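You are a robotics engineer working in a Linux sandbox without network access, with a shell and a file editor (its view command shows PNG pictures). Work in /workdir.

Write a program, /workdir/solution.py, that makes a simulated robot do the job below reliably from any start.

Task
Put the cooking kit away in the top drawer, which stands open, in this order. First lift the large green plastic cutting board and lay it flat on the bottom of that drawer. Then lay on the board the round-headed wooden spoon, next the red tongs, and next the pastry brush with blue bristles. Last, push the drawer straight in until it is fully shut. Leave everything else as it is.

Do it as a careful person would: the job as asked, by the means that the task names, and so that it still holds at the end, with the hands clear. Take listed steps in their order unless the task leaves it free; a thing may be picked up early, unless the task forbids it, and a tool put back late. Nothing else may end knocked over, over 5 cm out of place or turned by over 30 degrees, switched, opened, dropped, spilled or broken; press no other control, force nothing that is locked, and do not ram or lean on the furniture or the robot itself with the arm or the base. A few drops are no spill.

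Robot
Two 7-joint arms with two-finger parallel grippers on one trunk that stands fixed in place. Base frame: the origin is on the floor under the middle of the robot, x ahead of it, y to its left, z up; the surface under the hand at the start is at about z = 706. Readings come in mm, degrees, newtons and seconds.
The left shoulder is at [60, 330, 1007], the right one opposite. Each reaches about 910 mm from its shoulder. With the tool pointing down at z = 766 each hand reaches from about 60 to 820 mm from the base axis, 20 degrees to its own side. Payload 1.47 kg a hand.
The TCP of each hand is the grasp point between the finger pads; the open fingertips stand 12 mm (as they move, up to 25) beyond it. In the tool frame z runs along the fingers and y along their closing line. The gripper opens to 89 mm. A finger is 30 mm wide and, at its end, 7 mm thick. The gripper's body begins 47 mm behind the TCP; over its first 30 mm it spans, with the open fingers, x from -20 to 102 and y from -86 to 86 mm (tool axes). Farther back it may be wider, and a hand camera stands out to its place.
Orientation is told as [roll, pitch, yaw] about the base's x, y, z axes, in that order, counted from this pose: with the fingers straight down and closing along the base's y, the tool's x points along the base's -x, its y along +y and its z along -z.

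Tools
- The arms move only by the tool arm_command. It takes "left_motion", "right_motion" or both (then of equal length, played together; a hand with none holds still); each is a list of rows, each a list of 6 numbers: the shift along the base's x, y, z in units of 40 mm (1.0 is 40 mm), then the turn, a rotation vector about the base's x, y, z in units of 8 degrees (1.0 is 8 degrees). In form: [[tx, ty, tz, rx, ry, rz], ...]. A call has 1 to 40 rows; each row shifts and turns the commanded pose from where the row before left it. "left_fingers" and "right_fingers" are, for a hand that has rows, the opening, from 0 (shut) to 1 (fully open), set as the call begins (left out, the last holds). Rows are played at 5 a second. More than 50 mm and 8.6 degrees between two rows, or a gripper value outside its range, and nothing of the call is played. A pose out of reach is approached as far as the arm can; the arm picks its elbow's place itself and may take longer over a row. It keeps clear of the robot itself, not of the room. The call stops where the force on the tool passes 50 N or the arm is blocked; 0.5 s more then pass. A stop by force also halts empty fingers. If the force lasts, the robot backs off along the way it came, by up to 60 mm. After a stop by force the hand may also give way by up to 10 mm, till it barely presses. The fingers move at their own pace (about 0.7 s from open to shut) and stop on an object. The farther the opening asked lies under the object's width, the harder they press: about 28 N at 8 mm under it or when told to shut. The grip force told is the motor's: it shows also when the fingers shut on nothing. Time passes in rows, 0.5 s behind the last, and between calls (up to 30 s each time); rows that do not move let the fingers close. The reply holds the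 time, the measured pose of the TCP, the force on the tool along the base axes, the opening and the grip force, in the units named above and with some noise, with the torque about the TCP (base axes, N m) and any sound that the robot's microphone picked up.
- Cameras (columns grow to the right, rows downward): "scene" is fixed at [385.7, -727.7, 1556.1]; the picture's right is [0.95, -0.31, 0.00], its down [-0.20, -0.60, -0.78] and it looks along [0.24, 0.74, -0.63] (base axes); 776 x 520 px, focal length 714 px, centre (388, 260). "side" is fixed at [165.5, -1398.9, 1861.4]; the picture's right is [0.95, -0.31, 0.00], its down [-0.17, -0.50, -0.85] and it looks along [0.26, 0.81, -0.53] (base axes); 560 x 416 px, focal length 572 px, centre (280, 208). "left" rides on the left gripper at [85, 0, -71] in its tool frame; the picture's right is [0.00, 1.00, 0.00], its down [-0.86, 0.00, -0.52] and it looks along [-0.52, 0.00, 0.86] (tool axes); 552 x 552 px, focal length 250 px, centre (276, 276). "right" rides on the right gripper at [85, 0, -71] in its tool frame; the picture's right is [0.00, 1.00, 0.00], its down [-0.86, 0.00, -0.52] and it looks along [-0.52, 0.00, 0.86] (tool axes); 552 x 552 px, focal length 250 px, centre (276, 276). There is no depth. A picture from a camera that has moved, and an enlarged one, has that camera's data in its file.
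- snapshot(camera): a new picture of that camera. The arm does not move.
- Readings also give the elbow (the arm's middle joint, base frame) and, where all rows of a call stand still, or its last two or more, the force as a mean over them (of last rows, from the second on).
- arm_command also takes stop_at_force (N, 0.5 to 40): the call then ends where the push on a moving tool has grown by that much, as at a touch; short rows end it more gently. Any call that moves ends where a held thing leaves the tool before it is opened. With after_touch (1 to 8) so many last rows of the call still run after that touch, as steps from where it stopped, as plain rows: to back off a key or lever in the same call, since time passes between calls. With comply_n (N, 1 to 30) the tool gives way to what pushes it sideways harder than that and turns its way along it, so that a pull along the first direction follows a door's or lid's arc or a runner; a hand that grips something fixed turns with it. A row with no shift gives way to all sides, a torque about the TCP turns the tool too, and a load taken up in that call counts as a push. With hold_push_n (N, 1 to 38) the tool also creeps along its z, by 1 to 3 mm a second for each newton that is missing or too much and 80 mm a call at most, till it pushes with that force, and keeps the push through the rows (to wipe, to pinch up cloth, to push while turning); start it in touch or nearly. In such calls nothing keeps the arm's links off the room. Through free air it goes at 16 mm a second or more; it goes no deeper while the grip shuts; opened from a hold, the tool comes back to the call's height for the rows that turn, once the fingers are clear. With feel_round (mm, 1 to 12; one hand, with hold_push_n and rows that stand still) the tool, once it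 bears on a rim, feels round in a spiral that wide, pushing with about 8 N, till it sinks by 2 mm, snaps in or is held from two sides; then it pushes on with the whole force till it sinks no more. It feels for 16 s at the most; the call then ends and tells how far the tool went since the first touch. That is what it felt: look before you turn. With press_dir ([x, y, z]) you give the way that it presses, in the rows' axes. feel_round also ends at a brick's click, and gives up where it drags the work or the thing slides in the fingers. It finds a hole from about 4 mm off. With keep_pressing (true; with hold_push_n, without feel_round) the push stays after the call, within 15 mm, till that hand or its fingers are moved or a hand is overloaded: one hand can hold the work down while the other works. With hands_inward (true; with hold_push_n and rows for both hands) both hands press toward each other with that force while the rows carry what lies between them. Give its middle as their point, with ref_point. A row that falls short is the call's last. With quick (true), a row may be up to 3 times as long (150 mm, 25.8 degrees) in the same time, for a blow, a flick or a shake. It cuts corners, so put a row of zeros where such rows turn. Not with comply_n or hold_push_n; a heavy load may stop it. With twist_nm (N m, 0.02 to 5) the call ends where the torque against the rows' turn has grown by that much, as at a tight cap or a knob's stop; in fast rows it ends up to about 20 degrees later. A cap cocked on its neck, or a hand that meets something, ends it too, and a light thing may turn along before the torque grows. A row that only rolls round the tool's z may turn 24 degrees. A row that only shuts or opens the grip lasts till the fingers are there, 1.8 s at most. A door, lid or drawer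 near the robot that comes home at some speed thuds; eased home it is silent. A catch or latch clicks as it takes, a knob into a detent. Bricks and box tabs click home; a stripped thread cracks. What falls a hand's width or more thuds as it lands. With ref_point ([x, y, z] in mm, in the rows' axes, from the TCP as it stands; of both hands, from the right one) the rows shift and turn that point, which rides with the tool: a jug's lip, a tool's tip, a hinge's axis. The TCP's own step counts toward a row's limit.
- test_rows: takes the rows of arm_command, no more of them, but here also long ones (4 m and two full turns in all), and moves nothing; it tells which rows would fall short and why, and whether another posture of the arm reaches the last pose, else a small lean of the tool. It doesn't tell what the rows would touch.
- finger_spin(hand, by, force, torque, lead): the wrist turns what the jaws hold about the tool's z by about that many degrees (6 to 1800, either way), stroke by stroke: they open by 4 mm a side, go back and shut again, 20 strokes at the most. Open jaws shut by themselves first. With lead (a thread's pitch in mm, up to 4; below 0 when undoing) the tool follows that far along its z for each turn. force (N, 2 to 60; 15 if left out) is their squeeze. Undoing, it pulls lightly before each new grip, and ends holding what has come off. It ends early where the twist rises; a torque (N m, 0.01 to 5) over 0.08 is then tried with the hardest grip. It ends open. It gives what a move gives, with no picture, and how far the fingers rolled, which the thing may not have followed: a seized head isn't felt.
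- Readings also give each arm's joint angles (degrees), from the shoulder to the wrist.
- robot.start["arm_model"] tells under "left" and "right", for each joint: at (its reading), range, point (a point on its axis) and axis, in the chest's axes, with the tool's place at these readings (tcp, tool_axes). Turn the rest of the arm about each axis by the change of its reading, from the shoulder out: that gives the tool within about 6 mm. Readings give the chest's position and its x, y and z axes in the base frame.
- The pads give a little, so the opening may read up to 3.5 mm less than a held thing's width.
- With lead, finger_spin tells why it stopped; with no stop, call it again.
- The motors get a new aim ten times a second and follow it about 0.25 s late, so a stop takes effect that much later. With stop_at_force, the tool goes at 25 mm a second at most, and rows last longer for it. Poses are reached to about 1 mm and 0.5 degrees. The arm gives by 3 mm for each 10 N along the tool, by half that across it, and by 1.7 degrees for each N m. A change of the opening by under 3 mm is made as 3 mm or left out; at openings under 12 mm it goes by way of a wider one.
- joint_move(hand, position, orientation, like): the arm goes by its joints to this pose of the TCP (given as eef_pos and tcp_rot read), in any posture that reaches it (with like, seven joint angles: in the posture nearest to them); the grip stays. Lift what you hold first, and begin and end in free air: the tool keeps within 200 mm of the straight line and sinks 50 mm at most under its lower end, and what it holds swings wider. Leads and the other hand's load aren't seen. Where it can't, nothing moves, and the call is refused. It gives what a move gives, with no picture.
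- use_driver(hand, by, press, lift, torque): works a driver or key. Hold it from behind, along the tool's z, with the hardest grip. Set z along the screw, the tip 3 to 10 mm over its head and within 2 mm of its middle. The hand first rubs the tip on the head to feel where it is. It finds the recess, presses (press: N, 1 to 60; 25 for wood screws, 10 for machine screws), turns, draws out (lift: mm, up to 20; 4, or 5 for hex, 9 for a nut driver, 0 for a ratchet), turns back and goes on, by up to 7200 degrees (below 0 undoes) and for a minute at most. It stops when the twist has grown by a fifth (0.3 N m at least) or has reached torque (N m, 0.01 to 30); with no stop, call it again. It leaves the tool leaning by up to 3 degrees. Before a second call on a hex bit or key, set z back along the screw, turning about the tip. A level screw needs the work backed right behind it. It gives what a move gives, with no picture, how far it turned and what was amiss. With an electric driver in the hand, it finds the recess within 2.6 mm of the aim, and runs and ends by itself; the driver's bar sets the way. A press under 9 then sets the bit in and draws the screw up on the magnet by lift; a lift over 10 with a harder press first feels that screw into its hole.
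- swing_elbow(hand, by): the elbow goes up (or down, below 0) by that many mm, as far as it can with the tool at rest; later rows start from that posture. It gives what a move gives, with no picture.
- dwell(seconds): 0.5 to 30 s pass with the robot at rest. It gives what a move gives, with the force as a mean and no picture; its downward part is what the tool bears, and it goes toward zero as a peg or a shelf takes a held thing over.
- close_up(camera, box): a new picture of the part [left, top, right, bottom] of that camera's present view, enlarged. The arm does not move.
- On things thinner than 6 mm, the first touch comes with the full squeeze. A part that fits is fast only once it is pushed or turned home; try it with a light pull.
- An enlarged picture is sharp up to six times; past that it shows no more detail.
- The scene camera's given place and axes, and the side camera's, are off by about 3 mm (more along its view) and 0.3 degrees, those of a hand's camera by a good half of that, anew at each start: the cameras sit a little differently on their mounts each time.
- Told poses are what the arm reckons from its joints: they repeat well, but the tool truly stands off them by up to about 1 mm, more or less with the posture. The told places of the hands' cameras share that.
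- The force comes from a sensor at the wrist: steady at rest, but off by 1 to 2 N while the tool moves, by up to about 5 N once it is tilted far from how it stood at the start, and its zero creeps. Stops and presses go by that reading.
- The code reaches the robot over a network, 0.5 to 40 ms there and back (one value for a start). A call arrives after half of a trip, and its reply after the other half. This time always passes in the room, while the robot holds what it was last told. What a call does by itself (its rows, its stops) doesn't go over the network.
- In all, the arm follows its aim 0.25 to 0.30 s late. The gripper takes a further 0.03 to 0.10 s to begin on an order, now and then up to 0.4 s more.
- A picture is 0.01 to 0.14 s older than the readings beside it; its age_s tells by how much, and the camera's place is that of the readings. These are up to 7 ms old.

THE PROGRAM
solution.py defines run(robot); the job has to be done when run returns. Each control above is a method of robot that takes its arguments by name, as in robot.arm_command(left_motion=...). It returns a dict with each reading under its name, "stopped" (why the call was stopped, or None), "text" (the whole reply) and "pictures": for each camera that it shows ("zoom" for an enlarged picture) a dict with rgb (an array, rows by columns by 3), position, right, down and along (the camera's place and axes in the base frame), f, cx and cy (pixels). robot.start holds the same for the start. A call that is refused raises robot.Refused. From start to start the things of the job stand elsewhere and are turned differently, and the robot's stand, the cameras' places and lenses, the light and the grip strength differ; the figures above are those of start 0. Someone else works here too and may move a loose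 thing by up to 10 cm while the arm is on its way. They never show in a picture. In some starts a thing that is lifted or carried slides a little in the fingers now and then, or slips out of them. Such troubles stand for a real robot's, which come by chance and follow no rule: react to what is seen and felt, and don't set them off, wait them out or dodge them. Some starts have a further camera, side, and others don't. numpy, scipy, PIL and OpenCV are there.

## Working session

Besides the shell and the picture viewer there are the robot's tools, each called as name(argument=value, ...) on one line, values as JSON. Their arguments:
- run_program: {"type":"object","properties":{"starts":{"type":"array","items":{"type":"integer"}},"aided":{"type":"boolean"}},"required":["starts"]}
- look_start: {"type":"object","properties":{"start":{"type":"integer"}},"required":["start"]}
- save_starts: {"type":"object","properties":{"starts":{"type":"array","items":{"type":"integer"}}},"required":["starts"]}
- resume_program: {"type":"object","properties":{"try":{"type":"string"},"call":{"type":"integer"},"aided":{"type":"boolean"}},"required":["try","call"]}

Start 0 reads:
clock: 0.0
left_eef_pos: [359.5, 155.9, 1091.9]
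left_tcp_rot: [0.0, 0.1, 0.0]
left_force: [0.0, 0.0, 0.0]
left_torque: [0.0, 0.0, 0.0]
left_gripper_width: 88.8
left_gripper_force: 0.1
left_joint angles: [63.0, -28.6, -24.5, 120.5, -11.4, 86.0, -138.0]
left_elbow: [35.0, 428.0, 1286.8]
right_eef_pos: [354.1, -167.6, 1156.7]
right_tcp_rot: [0.0, 0.0, -0.1]
right_force: [0.0, 0.0, 0.0]
right_torque: [0.0, 0.0, 0.0]
right_gripper_width: 88.8
right_gripper_force: 0.0
right_joint angles: [69.6, -29.2, -27.5, 108.9, -13.1, 97.2, -136.5]
right_elbow: [46.9, -434.0, 1284.8]
chest position: [-0.2, -0.2, 1006.9]
chest axes: [[1.0, -0.0002, 0.0], [0.0002, 1.0, 0.0], [0.0, 0.0, 1.0]]
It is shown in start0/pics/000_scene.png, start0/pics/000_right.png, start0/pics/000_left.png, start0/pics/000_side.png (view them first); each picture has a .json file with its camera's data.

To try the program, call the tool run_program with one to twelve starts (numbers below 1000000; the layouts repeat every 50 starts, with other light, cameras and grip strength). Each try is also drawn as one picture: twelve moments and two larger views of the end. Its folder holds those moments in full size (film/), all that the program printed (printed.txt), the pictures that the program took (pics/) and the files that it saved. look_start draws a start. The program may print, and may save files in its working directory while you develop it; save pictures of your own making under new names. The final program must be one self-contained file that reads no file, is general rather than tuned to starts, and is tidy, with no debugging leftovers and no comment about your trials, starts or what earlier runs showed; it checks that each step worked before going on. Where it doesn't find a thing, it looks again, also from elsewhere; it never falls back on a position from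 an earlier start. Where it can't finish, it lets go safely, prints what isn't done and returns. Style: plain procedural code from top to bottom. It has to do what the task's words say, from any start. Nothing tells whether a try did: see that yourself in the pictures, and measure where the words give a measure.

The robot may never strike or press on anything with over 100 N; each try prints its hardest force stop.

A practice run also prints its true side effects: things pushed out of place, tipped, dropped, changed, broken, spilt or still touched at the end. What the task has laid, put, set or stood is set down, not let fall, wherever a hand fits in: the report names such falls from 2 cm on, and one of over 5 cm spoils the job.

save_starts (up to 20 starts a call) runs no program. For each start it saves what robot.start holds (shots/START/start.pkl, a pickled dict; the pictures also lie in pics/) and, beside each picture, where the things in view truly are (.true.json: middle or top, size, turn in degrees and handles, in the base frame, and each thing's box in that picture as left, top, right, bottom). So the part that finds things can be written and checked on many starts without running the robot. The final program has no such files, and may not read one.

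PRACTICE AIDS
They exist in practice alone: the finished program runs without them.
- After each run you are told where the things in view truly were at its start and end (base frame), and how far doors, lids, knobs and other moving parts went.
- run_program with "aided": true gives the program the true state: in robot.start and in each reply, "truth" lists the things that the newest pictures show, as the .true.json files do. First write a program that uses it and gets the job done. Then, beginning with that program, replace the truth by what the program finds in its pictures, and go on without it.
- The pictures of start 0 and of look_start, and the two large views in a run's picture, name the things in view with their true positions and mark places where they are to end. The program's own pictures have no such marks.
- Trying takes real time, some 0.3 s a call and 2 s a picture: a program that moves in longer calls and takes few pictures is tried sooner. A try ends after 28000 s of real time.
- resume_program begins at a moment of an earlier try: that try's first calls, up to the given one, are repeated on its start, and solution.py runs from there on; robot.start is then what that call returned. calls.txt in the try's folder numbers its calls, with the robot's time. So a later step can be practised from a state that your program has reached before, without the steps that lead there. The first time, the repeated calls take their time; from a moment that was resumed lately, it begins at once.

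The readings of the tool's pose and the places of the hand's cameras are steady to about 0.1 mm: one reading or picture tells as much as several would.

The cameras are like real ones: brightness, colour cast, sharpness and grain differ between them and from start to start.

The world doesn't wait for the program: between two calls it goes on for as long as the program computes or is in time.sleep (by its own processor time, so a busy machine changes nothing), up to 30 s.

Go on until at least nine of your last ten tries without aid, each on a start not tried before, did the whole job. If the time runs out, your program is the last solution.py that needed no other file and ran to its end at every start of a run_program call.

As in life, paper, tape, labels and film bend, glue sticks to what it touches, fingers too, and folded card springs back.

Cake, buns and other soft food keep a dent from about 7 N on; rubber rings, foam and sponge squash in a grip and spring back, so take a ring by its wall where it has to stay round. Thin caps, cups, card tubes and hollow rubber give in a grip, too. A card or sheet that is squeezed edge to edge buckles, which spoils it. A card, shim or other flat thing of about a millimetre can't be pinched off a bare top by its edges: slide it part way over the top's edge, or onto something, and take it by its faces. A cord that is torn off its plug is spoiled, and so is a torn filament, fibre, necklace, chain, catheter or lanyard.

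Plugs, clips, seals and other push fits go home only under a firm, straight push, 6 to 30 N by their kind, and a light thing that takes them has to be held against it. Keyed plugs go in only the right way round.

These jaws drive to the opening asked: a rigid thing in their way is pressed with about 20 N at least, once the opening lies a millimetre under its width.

```bash
cd /workdir; ls -laR . | head -50; cat start0/pics/*.json; nproc; free -g; python3 -c "import cv2, numpy, scipy; print(cv2.__version__, numpy.__version__, scipy.__version__)"; pip list 2>/dev/null
```

```text
.:
total 16
drwxr-xr-x  4 agent agent 4096 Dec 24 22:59 .
drwxr-xr-x 22 root  root  4096 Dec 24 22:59 ..
drwxr-xr-x  2 agent agent 4096 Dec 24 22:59 pics
drwxr-xr-x  3 agent agent 4096 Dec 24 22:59 start0

./pics:
total 8
drwxr-xr-x 2 agent agent 4096 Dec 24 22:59 .
drwxr-xr-x 4 agent agent 4096 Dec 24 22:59 ..

./start0:
total 12
drwxr-xr-x 3 agent agent 4096 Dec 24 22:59 .
drwxr-xr-x 4 agent agent 4096 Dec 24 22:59 ..
drwxr-xr-x 2 agent agent 4096 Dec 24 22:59 pics

./start0/pics:
total 1572
drwxr-xr-x 2 agent agent   4096 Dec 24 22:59 .
drwxr-xr-x 3 agent agent   4096 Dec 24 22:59 ..
-rw-r--r-- 1 agent agent    191 Jan  1  1970 000_left.json
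-rw-r--r-- 1 agent agent 386624 Jan  1  1970 000_left.png
-rw-r--r-- 1 agent agent    195 Jan  1  1970 000_right.json
-rw-r--r-- 1 agent agent 400018 Jan  1  1970 000_right.png
-rw-r--r-- 1 agent agent    196 Jan  1  1970 000_scene.json
-rw-r--r-- 1 agent agent 483090 Jan  1  1970 000_scene.png
-rw-r--r-- 1 agent agent    198 Jan  1  1970 000_side.json
-rw-r--r-- 1 agent agent 310846 Jan  1  1970 000_side.png
{"position": [275.3, 156.2, 1163.5], "right": [-0.002, 1.0, 0.0011], "down": [0.8568, 0.0012, 0.5157], "along": [0.5157, 0.002, -0.8568], "f": 250.4, "cx": 276.0, "cy": 276.0, "age_s": 0.115}{"position": [267.7, -166.8, 1226.5], "right": [-0.0001, 1.0, 0.0019], "down": [0.8565, -0.0009, 0.5161], "along": [0.5161, 0.0018, -0.8565], "f": 250.4, "cx": 276.0, "cy": 276.0, "age_s": 0.119}{"position": [385.7, -727.7, 1556.1], "right": [0.9496, -0.3134, 0.0], "down": [-0.1977, -0.5992, -0.7758], "along": [0.2431, 0.7367, -0.631], "f": 714.3, "cx": 388.0, "cy": 260.0, "age_s": 0.113}{"position": [165.5, -1398.9, 1861.4], "right": [0.9503, -0.3114, 0.0], "down": [-0.1654, -0.5047, -0.8473], "along": [0.2638, 0.8052, -0.5311], "f": 571.5, "cx": 280.0, "cy": 208.0, "age_s": 0.131}2
               total        used        free      shared  buff/cache   available
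Mem:               3           0           3           0           0           3
Swap:              0           0           0
4.12.0 2.3.5 1.16.1
```

View /workdir/start0/pics/000_scene.png

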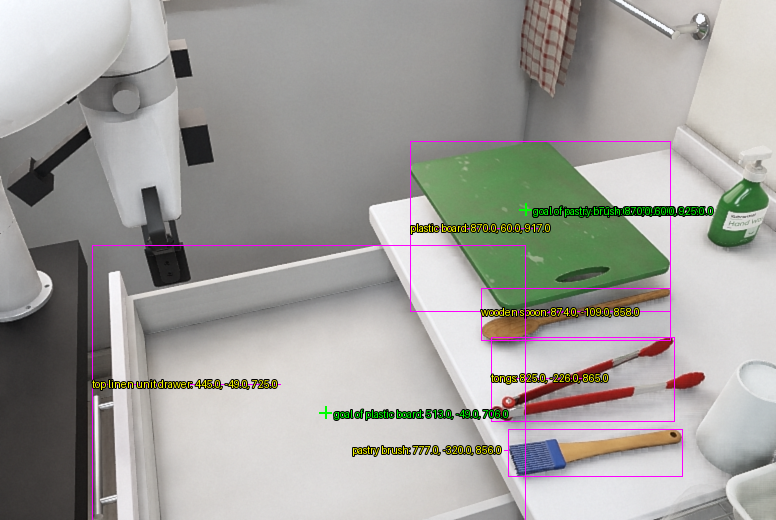

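View /workdir/start0/pics/000_right.png

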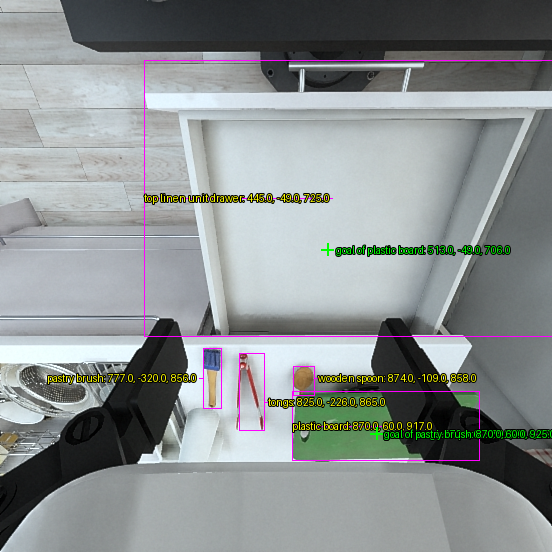

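View /workdir/start0/pics/000_left.png

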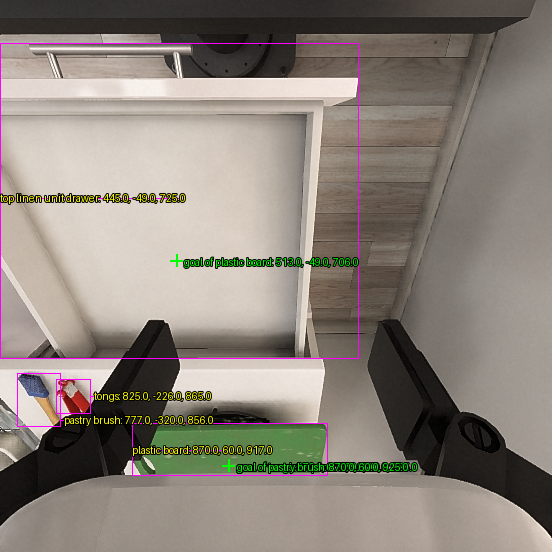

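View /workdir/start0/pics/000_side.png

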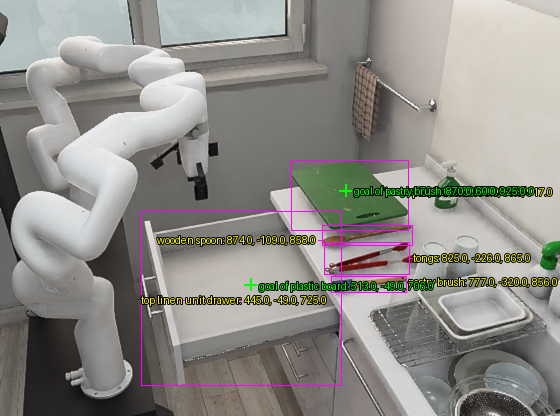

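save_starts(starts=[0,1,2,3,4,5,6,7,8,9,10,11,12,13,14,15,16,17,18,19])

```text
shots/0: start.pkl, pics/000_scene.true.json, pics/000_right.true.json, pics/000_left.true.json, pics/000_side.true.json
shots/1: start.pkl, pics/000_scene.true.json, pics/000_right.true.json, pics/000_left.true.json, pics/000_side.true.json
shots/2: start.pkl, pics/000_scene.true.json, pics/000_right.true.json, pics/000_left.true.json, pics/000_side.true.json
shots/3: start.pkl, pics/000_scene.true.json, pics/000_right.true.json, pics/000_left.true.json, pics/000_side.true.json
shots/4: start.pkl, pics/000_scene.true.json, pics/000_right.true.json, pics/000_left.true.json, pics/000_side.true.json
shots/5: start.pkl, pics/000_scene.true.json, pics/000_right.true.json, pics/000_left.true.json, pics/000_side.true.json
shots/6: start.pkl, pics/000_scene.true.json, pics/000_right.true.json, pics/000_left.true.json, pics/000_side.true.json
shots/7: start.pkl, pics/000_scene.true.json, pics/000_right.true.json, pics/000_left.true.json, pics/000_side.true.json
shots/8: start.pkl, pics/000_scene.true.json, pics/000_right.true.json, pics/000_left.true.json, pics/000_side.true.json
shots/9: start.pkl, pics/000_scene.true.json, pics/000_right.true.json, pics/000_left.true.json, pics/000_side.true.json
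shots/10: start.pkl, pics/000_scene.true.json, pics/000_right.true.json, pics/000_left.true.json, pics/000_side.true.json
shots/11: start.pkl, pics/000_scene.true.json, pics/000_right.true.json, pics/000_left.true.json, pics/000_side.true.json
shots/12: start.pkl, pics/000_scene.true.json, pics/000_right.true.json, pics/000_left.true.json, pics/000_side.true.json
shots/13: start.pkl, pics/000_scene.true.json, pics/000_right.true.json, pics/000_left.true.json, pics/000_side.true.json
shots/14: start.pkl, pics/000_scene.true.json, pics/000_right.true.json, pics/000_left.true.json, pics/000_side.true.json
shots/15: start.pkl, pics/000_scene.true.json, pics/000_right.true.json, pics/000_left.true.json, pics/000_side.true.json
shots/16: start.pkl, pics/000_scene.true.json, pics/000_right.true.json, pics/000_left.true.json, pics/000_side.true.json
shots/17: start.pkl, pics/000_scene.true.json, pics/000_right.true.json, pics/000_left.true.json, pics/000_side.true.json
shots/18: start.pkl, pics/000_scene.true.json, pics/000_right.true.json, pics/000_left.true.json, pics/000_side.true.json
shots/19: start.pkl, pics/000_scene.true.json, pics/000_right.true.json, pics/000_left.true.json, pics/000_side.true.json
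```

```bash
cd /workdir; ls -R shots/0 shots/1; cat shots/0/pics/000_scene.true.json; echo; cat shots/0/pics/000_side.true.json; echo; python3 -c "
import pickle
s=pickle.load(open('shots/0/start.pkl','rb'))
for k,v in s.items():
    if k=='pictures':
        for c,p in v.items(): print(c,{a:(b if a!='rgb' else b.shape) for a,b in p.items()})
    else: print(k,':',v)
"
```

```text
shots/0:
pics
start.pkl

shots/0/pics:
000_left.json
000_left.png
000_left.true.json
000_right.json
000_right.png
000_right.true.json
000_scene.json
000_scene.png
000_scene.true.json
000_side.json
000_side.png
000_side.true.json

shots/1:
pics
start.pkl

shots/1/pics:
000_left.json
000_left.png
000_left.true.json
000_right.json
000_right.png
000_right.true.json
000_scene.json
000_scene.png
000_scene.true.json
000_side.json
000_side.png
000_side.true.json
{"time_s": 0.0, "things": [{"name": "plastic board", "centre": [870.0, 60.0, 917.0], "size": [380.0, 260.0, 11.0], "yaw": -90.0, "tilt": 1, "foot_top_z": [907.0, 926.0], "box": [410, 141, 670, 311]}, {"name": "top linen unit drawer inside", "top": [513.0, -49.0, 706.0], "size": [507.0, 506.0], "yaw": -90.0}, {"name": "wooden spoon", "centre": [874.0, -109.0, 858.0], "size": [299.0, 48.0, 16.0], "yaw": 180.0, "tilt": 0, "foot_top_z": [850.0, 866.0], "handles": [[933.0, -110.0, 856.0]], "box": [481, 288, 670, 340]}, {"name": "tongs", "centre": [825.0, -226.0, 865.0], "size": [269.0, 45.0, 30.0], "yaw": 0.0, "tilt": 0, "foot_top_z": [850.0, 880.0], "handles": [[793.0, -240.0, 865.0]], "box": [491, 337, 674, 421]}, {"name": "pastry brush", "centre": [777.0, -320.0, 856.0], "size": [206.0, 36.0, 11.0], "yaw": 172.0, "tilt": 5, "foot_top_z": [848.0, 865.0], "handles": [[815.0, -325.0, 855.0]], "box": [508, 429, 682, 476]}, {"name": "top linen unit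 drawer", "centre": [445.0, -49.0, 725.0], "handles": [[192.0, -49.0, 744.0]], "moves": "slides", "axis": [-1.0, 0.0, 0.0], "now": 450.0, "shut_open": [0.0, 495.0], "box": [92, 245, 525, 520]}]}
{"time_s": 0.0, "things": [{"name": "plastic board", "centre": [870.0, 60.0, 917.0], "size": [380.0, 260.0, 11.0], "yaw": -90.0, "tilt": 1, "foot_top_z": [907.0, 926.0], "box": [291, 160, 408, 230]}, {"name": "top linen unit drawer inside", "top": [513.0, -49.0, 706.0], "size": [507.0, 506.0], "yaw": -90.0}, {"name": "wooden spoon", "centre": [874.0, -109.0, 858.0], "size": [299.0, 48.0, 16.0], "yaw": 180.0, "tilt": 0, "foot_top_z": [850.0, 866.0], "handles": [[933.0, -110.0, 856.0]], "box": [322, 225, 412, 245]}, {"name": "tongs", "centre": [825.0, -226.0, 865.0], "size": [269.0, 45.0, 30.0], "yaw": 0.0, "tilt": 0, "foot_top_z": [850.0, 880.0], "handles": [[793.0, -240.0, 865.0]], "box": [324, 242, 409, 274]}, {"name": "pastry brush", "centre": [777.0, -320.0, 856.0], "size": [206.0, 36.0, 11.0], "yaw": 172.0, "tilt": 5, "foot_top_z": [848.0, 865.0], "handles": [[815.0, -325.0, 855.0]], "box": [331, 276, 406, 292]}, {"name": "top linen unit drawer", "centre": [445.0, -49.0, 725.0], "handles": [[192.0, -49.0, 744.0]], "moves": "slides", "axis": [-1.0, 0.0, 0.0], "now": 450.0, "shut_open": [0.0, 495.0], "box": [141, 211, 341, 385]}]}
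stopped : None
text : clock: 0.0
left_eef_pos: [359.5, 155.9, 1091.9]
left_tcp_rot: [0.0, 0.1, 0.0]
left_force: [0.0, 0.0, 0.0]
left_torque: [0.0, 0.0, 0.0]
left_gripper_width: 88.8
left_gripper_force: 0.1
left_joint angles: [63.0, -28.6, -24.5, 120.5, -11.4, 86.0, -138.0]
left_elbow: [35.0, 428.0, 1286.8]
right_eef_pos: [354.1, -167.6, 1156.7]
right_tcp_rot: [0.0, 0.0, -0.1]
right_force: [0.0, 0.0, 0.0]
right_torque: [0.0, 0.0, 0.0]
right_gripper_width: 88.8
right_gripper_force: 0.0
right_joint angles: [69.6, -29.2, -27.5, 108.9, -13.1, 97.2, -136.5]
right_elbow: [46.9, -434.0, 1284.8]
chest position: [-0.2, -0.2, 1006.9]
chest axes: [[1.0, -0.0002, 0.0], [0.0002, 1.0, 0.0], [0.0, 0.0, 1.0]]
clock : 0.0
left_eef_pos : [359.5, 155.9, 1091.9]
left_tcp_rot : [0.0, 0.1, 0.0]
left_force : [0.0, 0.0, 0.0]
left_torque : [0.0, 0.0, 0.0]
left_gripper_width : 88.8
left_gripper_force : 0.1
left_joint angles : [63.0, -28.6, -24.5, 120.5, -11.4, 86.0, -138.0]
left_elbow : [35.0, 428.0, 1286.8]
right_eef_pos : [354.1, -167.6, 1156.7]
right_tcp_rot : [0.0, 0.0, -0.1]
right_force : [0.0, 0.0, 0.0]
right_torque : [0.0, 0.0, 0.0]
right_gripper_width : 88.8
right_gripper_force : 0.0
right_joint angles : [69.6, -29.2, -27.5, 108.9, -13.1, 97.2, -136.5]
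right_elbow : [46.9, -434.0, 1284.8]
chest position : [-0.2, -0.2, 1006.9]
chest axes : [[1.0, -0.0002, 0.0], [0.0002, 1.0, 0.0], [0.0, 0.0, 1.0]]
scene {'position': array([ 385.7, -727.7, 1556.1]), 'right': array([ 0.9496, -0.3134,  0.    ]), 'down': array([-0.1977, -0.5992, -0.7758]), 'along': array([ 0.2431,  0.7367, -0.631 ]), 'f': 714.3, 'cx': 388.0, 'cy': 260.0, 'age_s': 0.113, 'rgb': (520, 776, 3)}
right {'position': array([ 267.7, -166.8, 1226.5]), 'right': array([-1.0e-04,  1.0e+00,  1.9e-03]), 'down': array([ 0.8565, -0.0009,  0.5161]), 'along': array([ 0.5161,  0.0018, -0.8565]), 'f': 250.4, 'cx': 276.0, 'cy': 276.0, 'age_s': 0.119, 'rgb': (552, 552, 3)}
left {'position': array([ 275.3,  156.2, 1163.5]), 'right': array([-0.002 ,  1.    ,  0.0011]), 'down': array([0.8568, 0.0012, 0.5157]), 'along': array([ 0.5157,  0.002 , -0.8568]), 'f': 250.4, 'cx': 276.0, 'cy': 276.0, 'age_s': 0.115, 'rgb': (552, 552, 3)}
side {'position': array([  165.5, -1398.9,  1861.4]), 'right': array([ 0.9503, -0.3114,  0.    ]), 'down': array([-0.1654, -0.5047, -0.8473]), 'along': array([ 0.2638,  0.8052, -0.5311]), 'f': 571.5, 'cx': 280.0, 'cy': 208.0, 'age_s': 0.131, 'rgb': (416, 560, 3)}
arm_model : {'left': {'at': [63.0, -28.61, -24.54, 120.48, -11.44, 86.04, -137.98], 'range': [[-175.0, 175.0], [-116.0, 118.0], [-175.0, 175.0], [-3.0, 181.0], [-175.0, 175.0], [-95.0, 178.0], [-175.0, 175.0]], 'point': [[60.0, 330.0, 0.0], [60.0, 330.0, 0.0], [-3.7, 455.0, 257.2], [34.8, 427.5, 280.1], [303.1, 207.0, 331.9], [303.1, 207.0, 331.9], [359.4, 156.1, 234.8]], 'axis': [[0.0, 0.0, -1.0], [0.891, 0.4539, 0.0], [0.2173, -0.4266, -0.8779], [0.6451, 0.7378, -0.1988], [-0.7416, 0.6672, 0.07], [0.6688, 0.7435, -0.001], [0.0013, 0.0002, 1.0]], 'slides': [False, False, False, False, False, False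, False], 'tcp': [359.2, 156.1, 85.0], 'tool_axes': [[-1.0, -0.0009, 0.0013], [-0.0009, 1.0, -0.0002], [-0.0013, -0.0002, -1.0]]}, 'right': {'at': [69.59, -29.2, -27.52, 108.92, -13.08, 97.24, -136.48], 'range': [[-175.0, 175.0], [-116.0, 118.0], [-175.0, 175.0], [-3.0, 181.0], [-175.0, 175.0], [-95.0, 178.0], [-175.0, 175.0]], 'point': [[60.0, -330.0, 0.0], [60.0, -330.0, 0.0], [10.2, -464.0, 255.8], [47.1, -434.3, 278.5], [298.9, -220.0, 396.6], [298.9, -220.0, 396.6], [354.1, -167.6, 299.6]], 'axis': [[0.0, 0.0, 1.0], [-0.9372, 0.3487, 0.0], [-0.1701, -0.4572, 0.873], [-0.6905, 0.6873, 0.2254], [0.7202, 0.6822, 0.1262], [-0.6878, 0.7259, 0.0009], [-0.0005, 0.0008, -1.0]], 'slides': [False, False, False, False, False, False, False], 'tcp': [354.0, -167.5, 149.8], 'tool_axes': [[-1.0, 0.0011, 0.0005], [0.0011, 1.0, 0.0008], [-0.0005, 0.0008, -1.0]]}}
```

```bash
cd /workdir; mkdir -p dev v; cat > dev/mont.py <<'E'
import sys,cv2,numpy as np
def mont(files,out,cols,w=None,labels=None):
    ims=[]
    for i,f in enumerate(files):
        im=cv2.imread(f) if isinstance(f,str) else f.copy()
        if im is None: im=np.zeros((100,100,3),np.uint8)
        if w: im=cv2.resize(im,(w,int(im.shape[0]*w/im.shape[1])),interpolation=cv2.INTER_AREA if w<im.shape[1] else cv2.INTER_CUBIC)
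        cv2.putText(im,labels[i] if labels else (f[-28:] if isinstance(f,str) else str(i)),(4,16),0,0.5,(0,255,255),1)
        ims.append(im)
    H=max(i.shape[0] for i in ims);W=max(i.shape[1] for i in ims)
    rows=(len(ims)+cols-1)//cols
    o=np.zeros((H*rows,W*cols,3),np.uint8)
    for k,i in enumerate(ims): o[k//cols*H:k//cols*H+i.shape[0],k%cols*W:k%cols*W+i.shape[1]]=i
    cv2.imwrite(out,o)
if __name__=='__main__':
    mont(sys.argv[4:],sys.argv[1],int(sys.argv[2]),int(sys.argv[3]))
E
python3 dev/mont.py v/a.png 3 620 shots/{1..9}/pics/000_scene.png
python3 dev/mont.py v/b.png 3 620 shots/{10..18}/pics/000_scene.png
python3 - <<'E'
import json,pickle,glob
for i in range(20):
    s=pickle.load(open(f'shots/{i}/start.pkl','rb'))
    T={}
    for f in glob.glob(f'shots/{i}/pics/*.true.json'):
        for t in json.load(open(f))['things']: T[t['name']]=t
    print(i,[k for k in s if k in('scene','side')],s['left_eef_pos'],s['right_eef_pos'],s['chest position'],s['scene']['position'],s['scene']['f'],s['left']['f'])
    for n,t in T.items():
        print('    ',n[:22],*[t.get(k) for k in('centre','top','size','yaw','tilt','foot_top_z','handles','axis','now') if k in t])
E
```

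```text
Traceback (most recent call last):
  File "<stdin>", line 7, in <module>
KeyError: 'scene'
```

View /workdir/v/a.png

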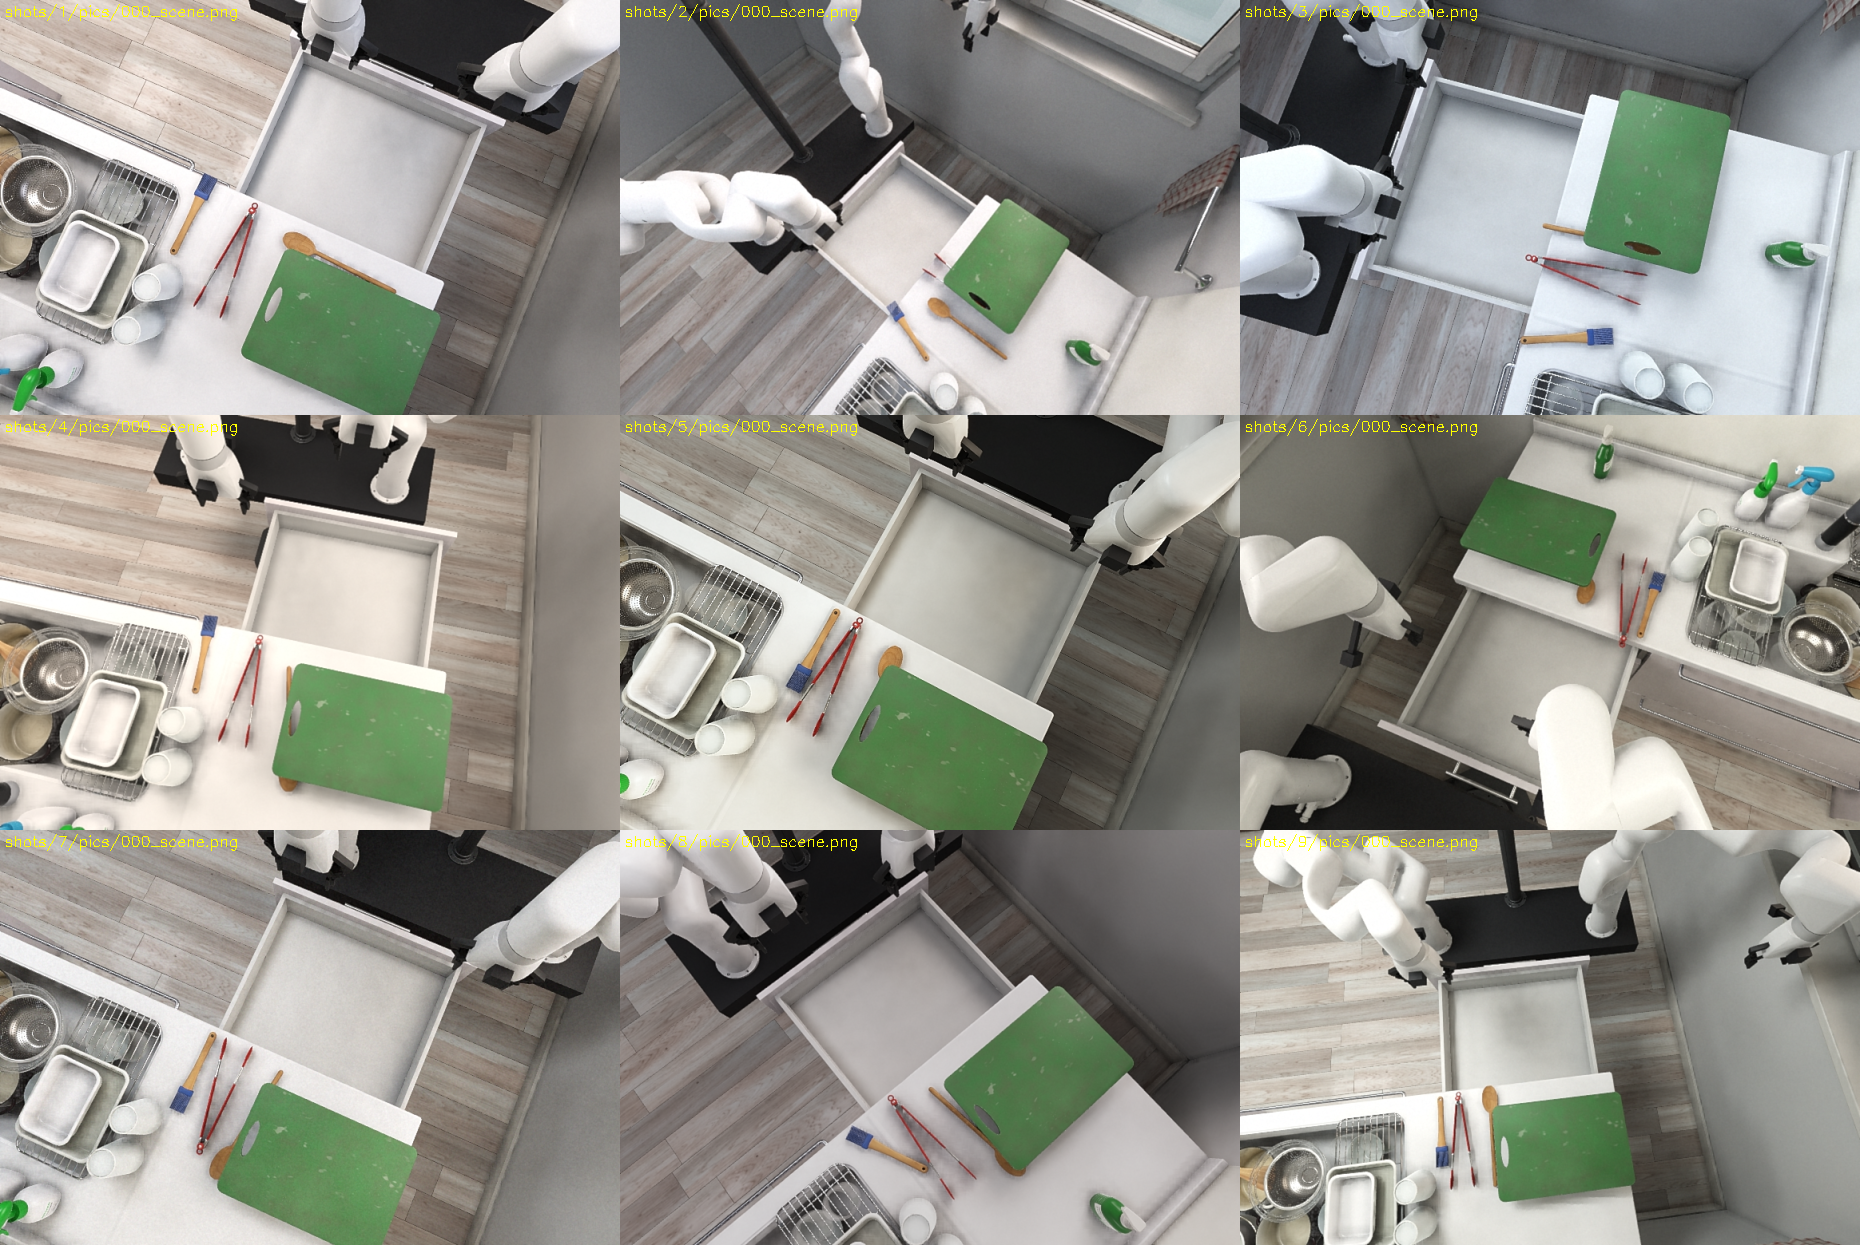

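View /workdir/v/b.png

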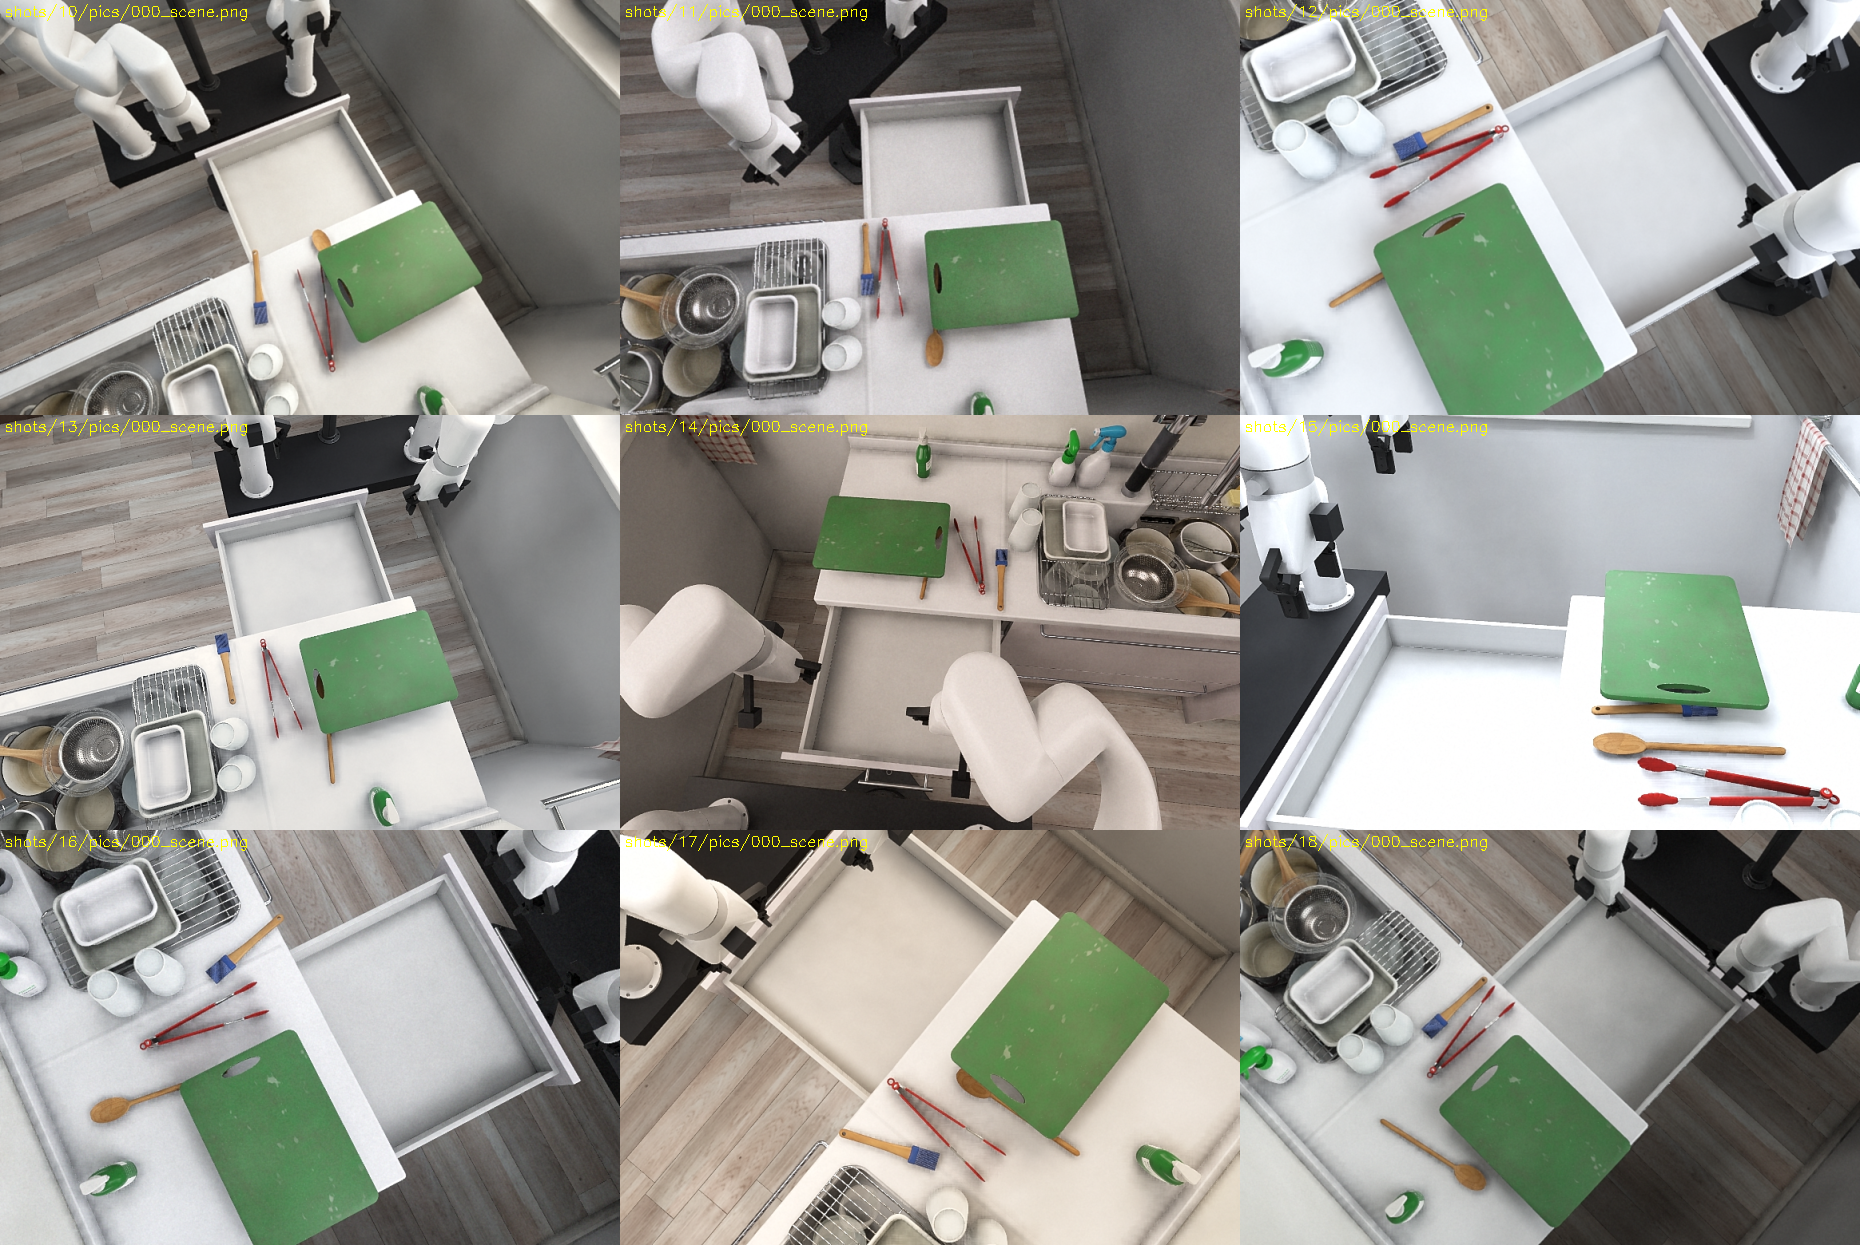

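```bash
cd /workdir; cat > dev/tr.py <<'E'
import json,pickle,glob,sys
def truth(i):
    T={}
    for f in glob.glob(f'/workdir/shots/{i}/pics/*.true.json'):
        for t in json.load(open(f))['things']: T[t['name']]=t
    return T
def start(i): return pickle.load(open(f'/workdir/shots/{i}/start.pkl','rb'))
if __name__=='__main__':
  for i in map(int,sys.argv[1:]):
    s=start(i);T=truth(i);P=s['pictures']
    print(i,'side' in P,s['left_eef_pos'],s['right_eef_pos'],s['chest position'][2],P['scene']['position'],P['scene']['f'],P['left']['f'])
    for n,t in T.items():
        print('    ',n[-7:],*[t.get(k) for k in('centre','top','yaw','tilt','foot_top_z','axis','now') if k in t])
E
python3 dev/tr.py {1..19} | sed 's/\.0\b//g'
```

```text
1 True [361.3, 150.4, 1160.3] [363.3, -146, 1098] 1006.9 [ 697.1  -43.  1879.3] 535.8 250.4
     c board [870, 110, 917] -90 1 [907, 926]
      inside [513, 1, 706] -90
     n spoon [731, 51, 858] -93 0 [850, 866]
     tongs [825, -176, 865] 0 0 [850, 880]
     y brush [764, -321, 856] 178 0 [850, 861]
      drawer [445, 1, 725] [-1, 0, 0] 450
2 True [353.3, 602.5, 1170.7] [416.3, -201.9, 1081.6] 1007.1 [ 804.9 -215.4 1876.1] 369.2 250.4
     c board [870, 110, 917] -90 1 [907, 926]
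      inside [513, 1, 706] -90
     n spoon [890, -137, 858] -177 0 [850, 866]
     tongs [793, -58, 865] -179 0 [850, 880]
     y brush [749, -259, 857] 165 4 [850, 863]
      drawer [445, 1, 725] [-1, 0, 0] 450
3 True [357.1, 162.7, 1108.7] [369.1, -132.7, 1083.7] 1007.1 [ 699.4 -176.5 1864.1] 539 250.4
     c board [870, 110, 917] -90 1 [907, 926]
      inside [513, 1, 706] -90
     n spoon [792, -46, 858] 3 0 [850, 866]
     tongs [773, -122, 862] 0 2 [843, 882]
     y brush [766, -287, 856] 18 3 [849, 863]
      drawer [445, 1, 725] [-1, 0, 0] 450
4 True [319.5, 226.6, 1163.1] [459.7, -50.4, 1108.3] 1007.1 [ 934.6  244.7 1858.1] 497.4 250.4
     c board [870, 360, 917] -90 1 [907, 926]
      inside [513, 251, 706] -90
     n spoon [886, 182, 858] 13 0 [850, 866]
     tongs [825, 74, 865] 0 0 [850, 880]
     y brush [753, -76, 856] -175 0 [850, 861]
      drawer [446, 251, 725] [-1, 0, 0] 450
     tumbler [802, -254, 901] -90 180 [857, 945]
5 True [395.9, 240.4, 1093.1] [376, -109.8, 1119.4] 1007 [ 757.4   77.2 1851. ] 545.8 250.4
     c board [870, 160, 917] -90 1 [907, 926]
      inside [513, 51, 706] -90
     n spoon [847, -25, 858] -176 0 [850, 866]
     tongs [825, -126, 865] 0 0 [850, 880]
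     y brush [790, -200, 857] 0 4 [849, 864]
      drawer [445, 51, 725] [-1, 0, 0] 450
6 True [422.4, 190.2, 1078.3] [332.2, -207.4, 1145.1] 1007.1 [ 275.  -206.3 1794.3] 471.5 250.4
     c board [870, 60, 917] -90 1 [907, 926]
      inside [513, -49, 706] -90
     n spoon [869, -115, 858] -176 0 [850, 866]
     tongs [782, -225, 863] 10 2 [844, 882]
     y brush [790, -300, 857] 0 4 [849, 864]
      drawer [445, -49, 725] [-1, 0, 0] 450
7 True [383, 82.8, 1101.4] [357.5, -293.9, 1151.6] 1006.9 [ 733.6 -123.3 1855. ] 512.1 250.4
     c board [870, -40, 917] -90 1 [907, 926]
      inside [513, -149, 706] -90
     n spoon [849, -230, 858] -8 0 [850, 866]
     tongs [815, -333, 865] -175 0 [850, 880]
     y brush [790, -400, 857] 0 4 [849, 864]
      drawer [445, -149, 725] [-1, 0, 0] 450
8 True [381, 89.9, 1101.9] [339.8, -194.9, 1153.2] 1006.9 [ 815.6 -223.2 1854.9] 510.4 250.4
     c board [870, 60, 917] -90 1 [907, 926]
      inside [513, -49, 706] -90
     n spoon [873, -133, 858] 7 0 [850, 866]
     tongs [825, -225, 865] 0 0 [850, 880]
     y brush [775, -325, 856] -155 1 [849, 864]
      drawer [445, -49, 725] [-1, 0, 0] 450
9 True [464.3, 650.7, 1123.5] [391.4, -246.6, 1074.4] 1007.1 [ 828.    30.8 1928.4] 424.7 250.4
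     c board [870, 60, 917] -90 1 [907, 926]
      inside [513, -49, 706] -90
     n spoon [818, -146, 858] 179 0 [850, 866]
     tongs [825, -226, 865] 0 0 [850, 880]
     y brush [790, -300, 857] 0 4 [849, 864]
      drawer [445, -49, 725] [-1, 0, 0] 450
10 True [300.6, 251.3, 1178.2] [378.8, -99.4, 1086.8] 1007 [ 913.9  -27.2 1814.7] 416.4 250.4
     c board [870, 260, 917] -90 1 [907, 926]
      inside [513, 151, 706] -90
     n spoon [814, 113, 858] -178 0 [850, 866]
     tongs [885, 1, 865] 168 0 [850, 880]
     y brush [745, -111, 857] -17 3 [850, 864]
      drawer [445, 151, 725] [-1, 0, 0] 450
11 True [391.7, -1.4, 1123.4] [418.2, -446.7, 1139.5] 1007.1 [ 873.1 -488.7 1870.4] 446.2 250.4
     c board [941, -290, 917] -135 1 [907, 926]
      inside [611, -114, 706] -135
     n spoon [868, -464, 858] -52 0 [850, 866]
     tongs [707, -460, 865] -45 0 [850, 880]
     y brush [630, -488, 857] -45 4 [849, 864]
      drawer [563, -67, 725] [-0.71, 0.71, 0] 450
     tumbler [459, -676, 901] -135 180 [857, 945]
     ite cup [687, -637, 909] -135 180 [850, 968]
     ng rack [568, -738, 853] -135 0 [849, 857]
12 True [462.6, -1.8, 1080.1] [308.6, -241.1, 1163.1] 1007.1 [ 811.8  -16.3 1874.8] 694 250.4
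     c board [870, -140, 917] -90 1 [907, 926]
      inside [513, -249, 706] -90
     n spoon [973, -295, 858] -177 0 [850, 866]
     tongs [825, -426, 865] 0 0 [850, 880]
     y brush [790, -500, 857] 0 4 [849, 864]
      drawer [445, -249, 725] [-1, 0, 0] 450
13 True [506.8, 83.5, 1079.9] [332.1, -322.3, 1175.7] 1007 [ 972.6 -355.5 1859.1] 431.4 250.4
     c board [870, -140, 917] -90 1 [907, 926]
      inside [513, -249, 706] -90
     n spoon [979, -304, 858] 170 0 [850, 866]
     tongs [842, -405, 865] 4 0 [850, 880]
     y brush [752, -547, 856] 180 0 [850, 861]
      drawer [445, -249, 725] [-1, 0, 0] 450
14 True [379.8, 95.1, 1150.2] [317.4, -229.3, 1180.7] 1006.9 [ 243.2 -182.7 1793.4] 444.4 250.4
     c board [870, 10, 917] -90 1 [907, 926]
      inside [513, -99, 706] -90
     n spoon [847, -130, 858] -4 0 [850, 866]
     tongs [865, -246, 865] 14 0 [850, 880]
     y brush [790, -350, 857] 0 4 [849, 864]
      drawer [445, -99, 725] [-1, 0, 0] 450
15 True [359.9, 154.2, 1181.3] [348.9, -178.1, 1124.2] 1006.9 [ 732.1 -771.7 1542.8] 709.3 250.4
     c board [870, 60, 917] -90 1 [907, 926]
      inside [513, -49, 706] -90
     n spoon [883, -163, 858] -176 0 [850, 866]
     tongs [936, -257, 865] 179 0 [850, 880]
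     y brush [834, -83, 856] 8 0 [850, 861]
      drawer [445, -49, 725] [-1, 0, 0] 450
16 True [361, 150.7, 1098.8] [379.4, -98.1, 1152.7] 1007.1 [ 825.9   74.3 1963.4] 658.3 250.4
     c board [920, 110, 917] -90 1 [907, 926]
      inside [563, 1, 706] -90
     n spoon [1103, -91, 858] -8 0 [850, 866]
     tongs [949, -200, 865] 176 0 [850, 880]
     y brush [800, -293, 856] 15 2 [849, 863]
      drawer [495, 1, 725] [-1, 0, 0] 450
17 True [427.7, 174.9, 1076.9] [377.2, -105.6, 1121.4] 1007.1 [ 738.8  -74.1 1903.7] 639 250.4
     c board [870, 160, 917] -90 1 [907, 926]
      inside [513, 51, 706] -90
     n spoon [926, -24, 858] -175 0 [850, 866]
     tongs [825, -126, 865] 0 0 [850, 880]
     y brush [767, -245, 856] 23 3 [849, 863]
      drawer [445, 51, 725] [-1, 0, 0] 450
18 True [361.3, 150.6, 1085.1] [422.9, -188, 1081.4] 1007 [ 921.4  154.3 2240. ] 714.3 250.4
     c board [870, 60, 917] -90 1 [907, 926]
      inside [513, -49, 706] -90
     n spoon [1080, -76, 858] 103 0 [850, 866]
     tongs [817, -238, 865] -176 0 [850, 880]
     y brush [790, -300, 857] 0 4 [849, 864]
      drawer [445, -49, 725] [-1, 0, 0] 450
19 True [366.3, 138.3, 1171.1] [346.7, -181.3, 1110.5] 1007 [ 763.5 -404.1 1848.7] 579.5 250.4
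     c board [870, 60, 917] -90 1 [907, 926]
      inside [513, -49, 706] -90
     n spoon [983, -76, 858] 2 0 [850, 866]
     tongs [882, -222, 865] 4 0 [850, 880]
     y brush [790, -300, 857] 0 4 [849, 864]
      drawer [445, -49, 725] [-1, 0, 0] 450
```

save_starts(starts=[20,21,22,23,24,25,26,27,28,29,30,31,32,33,34,35,36,37,38,39])

```text
shots/20: start.pkl, pics/000_scene.true.json, pics/000_right.true.json, pics/000_left.true.json, pics/000_side.true.json
shots/21: start.pkl, pics/000_scene.true.json, pics/000_right.true.json, pics/000_left.true.json, pics/000_side.true.json
shots/22: start.pkl, pics/000_scene.true.json, pics/000_right.true.json, pics/000_left.true.json, pics/000_side.true.json
shots/23: start.pkl, pics/000_scene.true.json, pics/000_right.true.json, pics/000_left.true.json, pics/000_side.true.json
shots/24: start.pkl, pics/000_scene.true.json, pics/000_right.true.json, pics/000_left.true.json, pics/000_side.true.json
shots/25: start.pkl, pics/000_scene.true.json, pics/000_right.true.json, pics/000_left.true.json, pics/000_side.true.json
shots/26: start.pkl, pics/000_scene.true.json, pics/000_right.true.json, pics/000_left.true.json, pics/000_side.true.json
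shots/27: start.pkl, pics/000_scene.true.json, pics/000_right.true.json, pics/000_left.true.json, pics/000_side.true.json
shots/28: start.pkl, pics/000_scene.true.json, pics/000_right.true.json, pics/000_left.true.json, pics/000_side.true.json
shots/29: start.pkl, pics/000_scene.true.json, pics/000_right.true.json, pics/000_left.true.json, pics/000_side.true.json
shots/30: start.pkl, pics/000_scene.true.json, pics/000_right.true.json, pics/000_left.true.json, pics/000_side.true.json
shots/31: start.pkl, pics/000_scene.true.json, pics/000_right.true.json, pics/000_left.true.json, pics/000_side.true.json
shots/32: start.pkl, pics/000_scene.true.json, pics/000_right.true.json, pics/000_left.true.json, pics/000_side.true.json
shots/33: start.pkl, pics/000_scene.true.json, pics/000_right.true.json, pics/000_left.true.json, pics/000_side.true.json
shots/34: start.pkl, pics/000_scene.true.json, pics/000_right.true.json, pics/000_left.true.json, pics/000_side.true.json
shots/35: start.pkl, pics/000_scene.true.json, pics/000_right.true.json, pics/000_left.true.json, pics/000_side.true.json
shots/36: start.pkl, pics/000_scene.true.json, pics/000_right.true.json, pics/000_left.true.json, pics/000_side.true.json
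shots/37: start.pkl, pics/000_scene.true.json, pics/000_right.true.json, pics/000_left.true.json, pics/000_side.true.json
shots/38: start.pkl, pics/000_scene.true.json, pics/000_right.true.json, pics/000_left.true.json, pics/000_side.true.json
shots/39: start.pkl, pics/000_scene.true.json, pics/000_right.true.json, pics/000_left.true.json, pics/000_side.true.json
```

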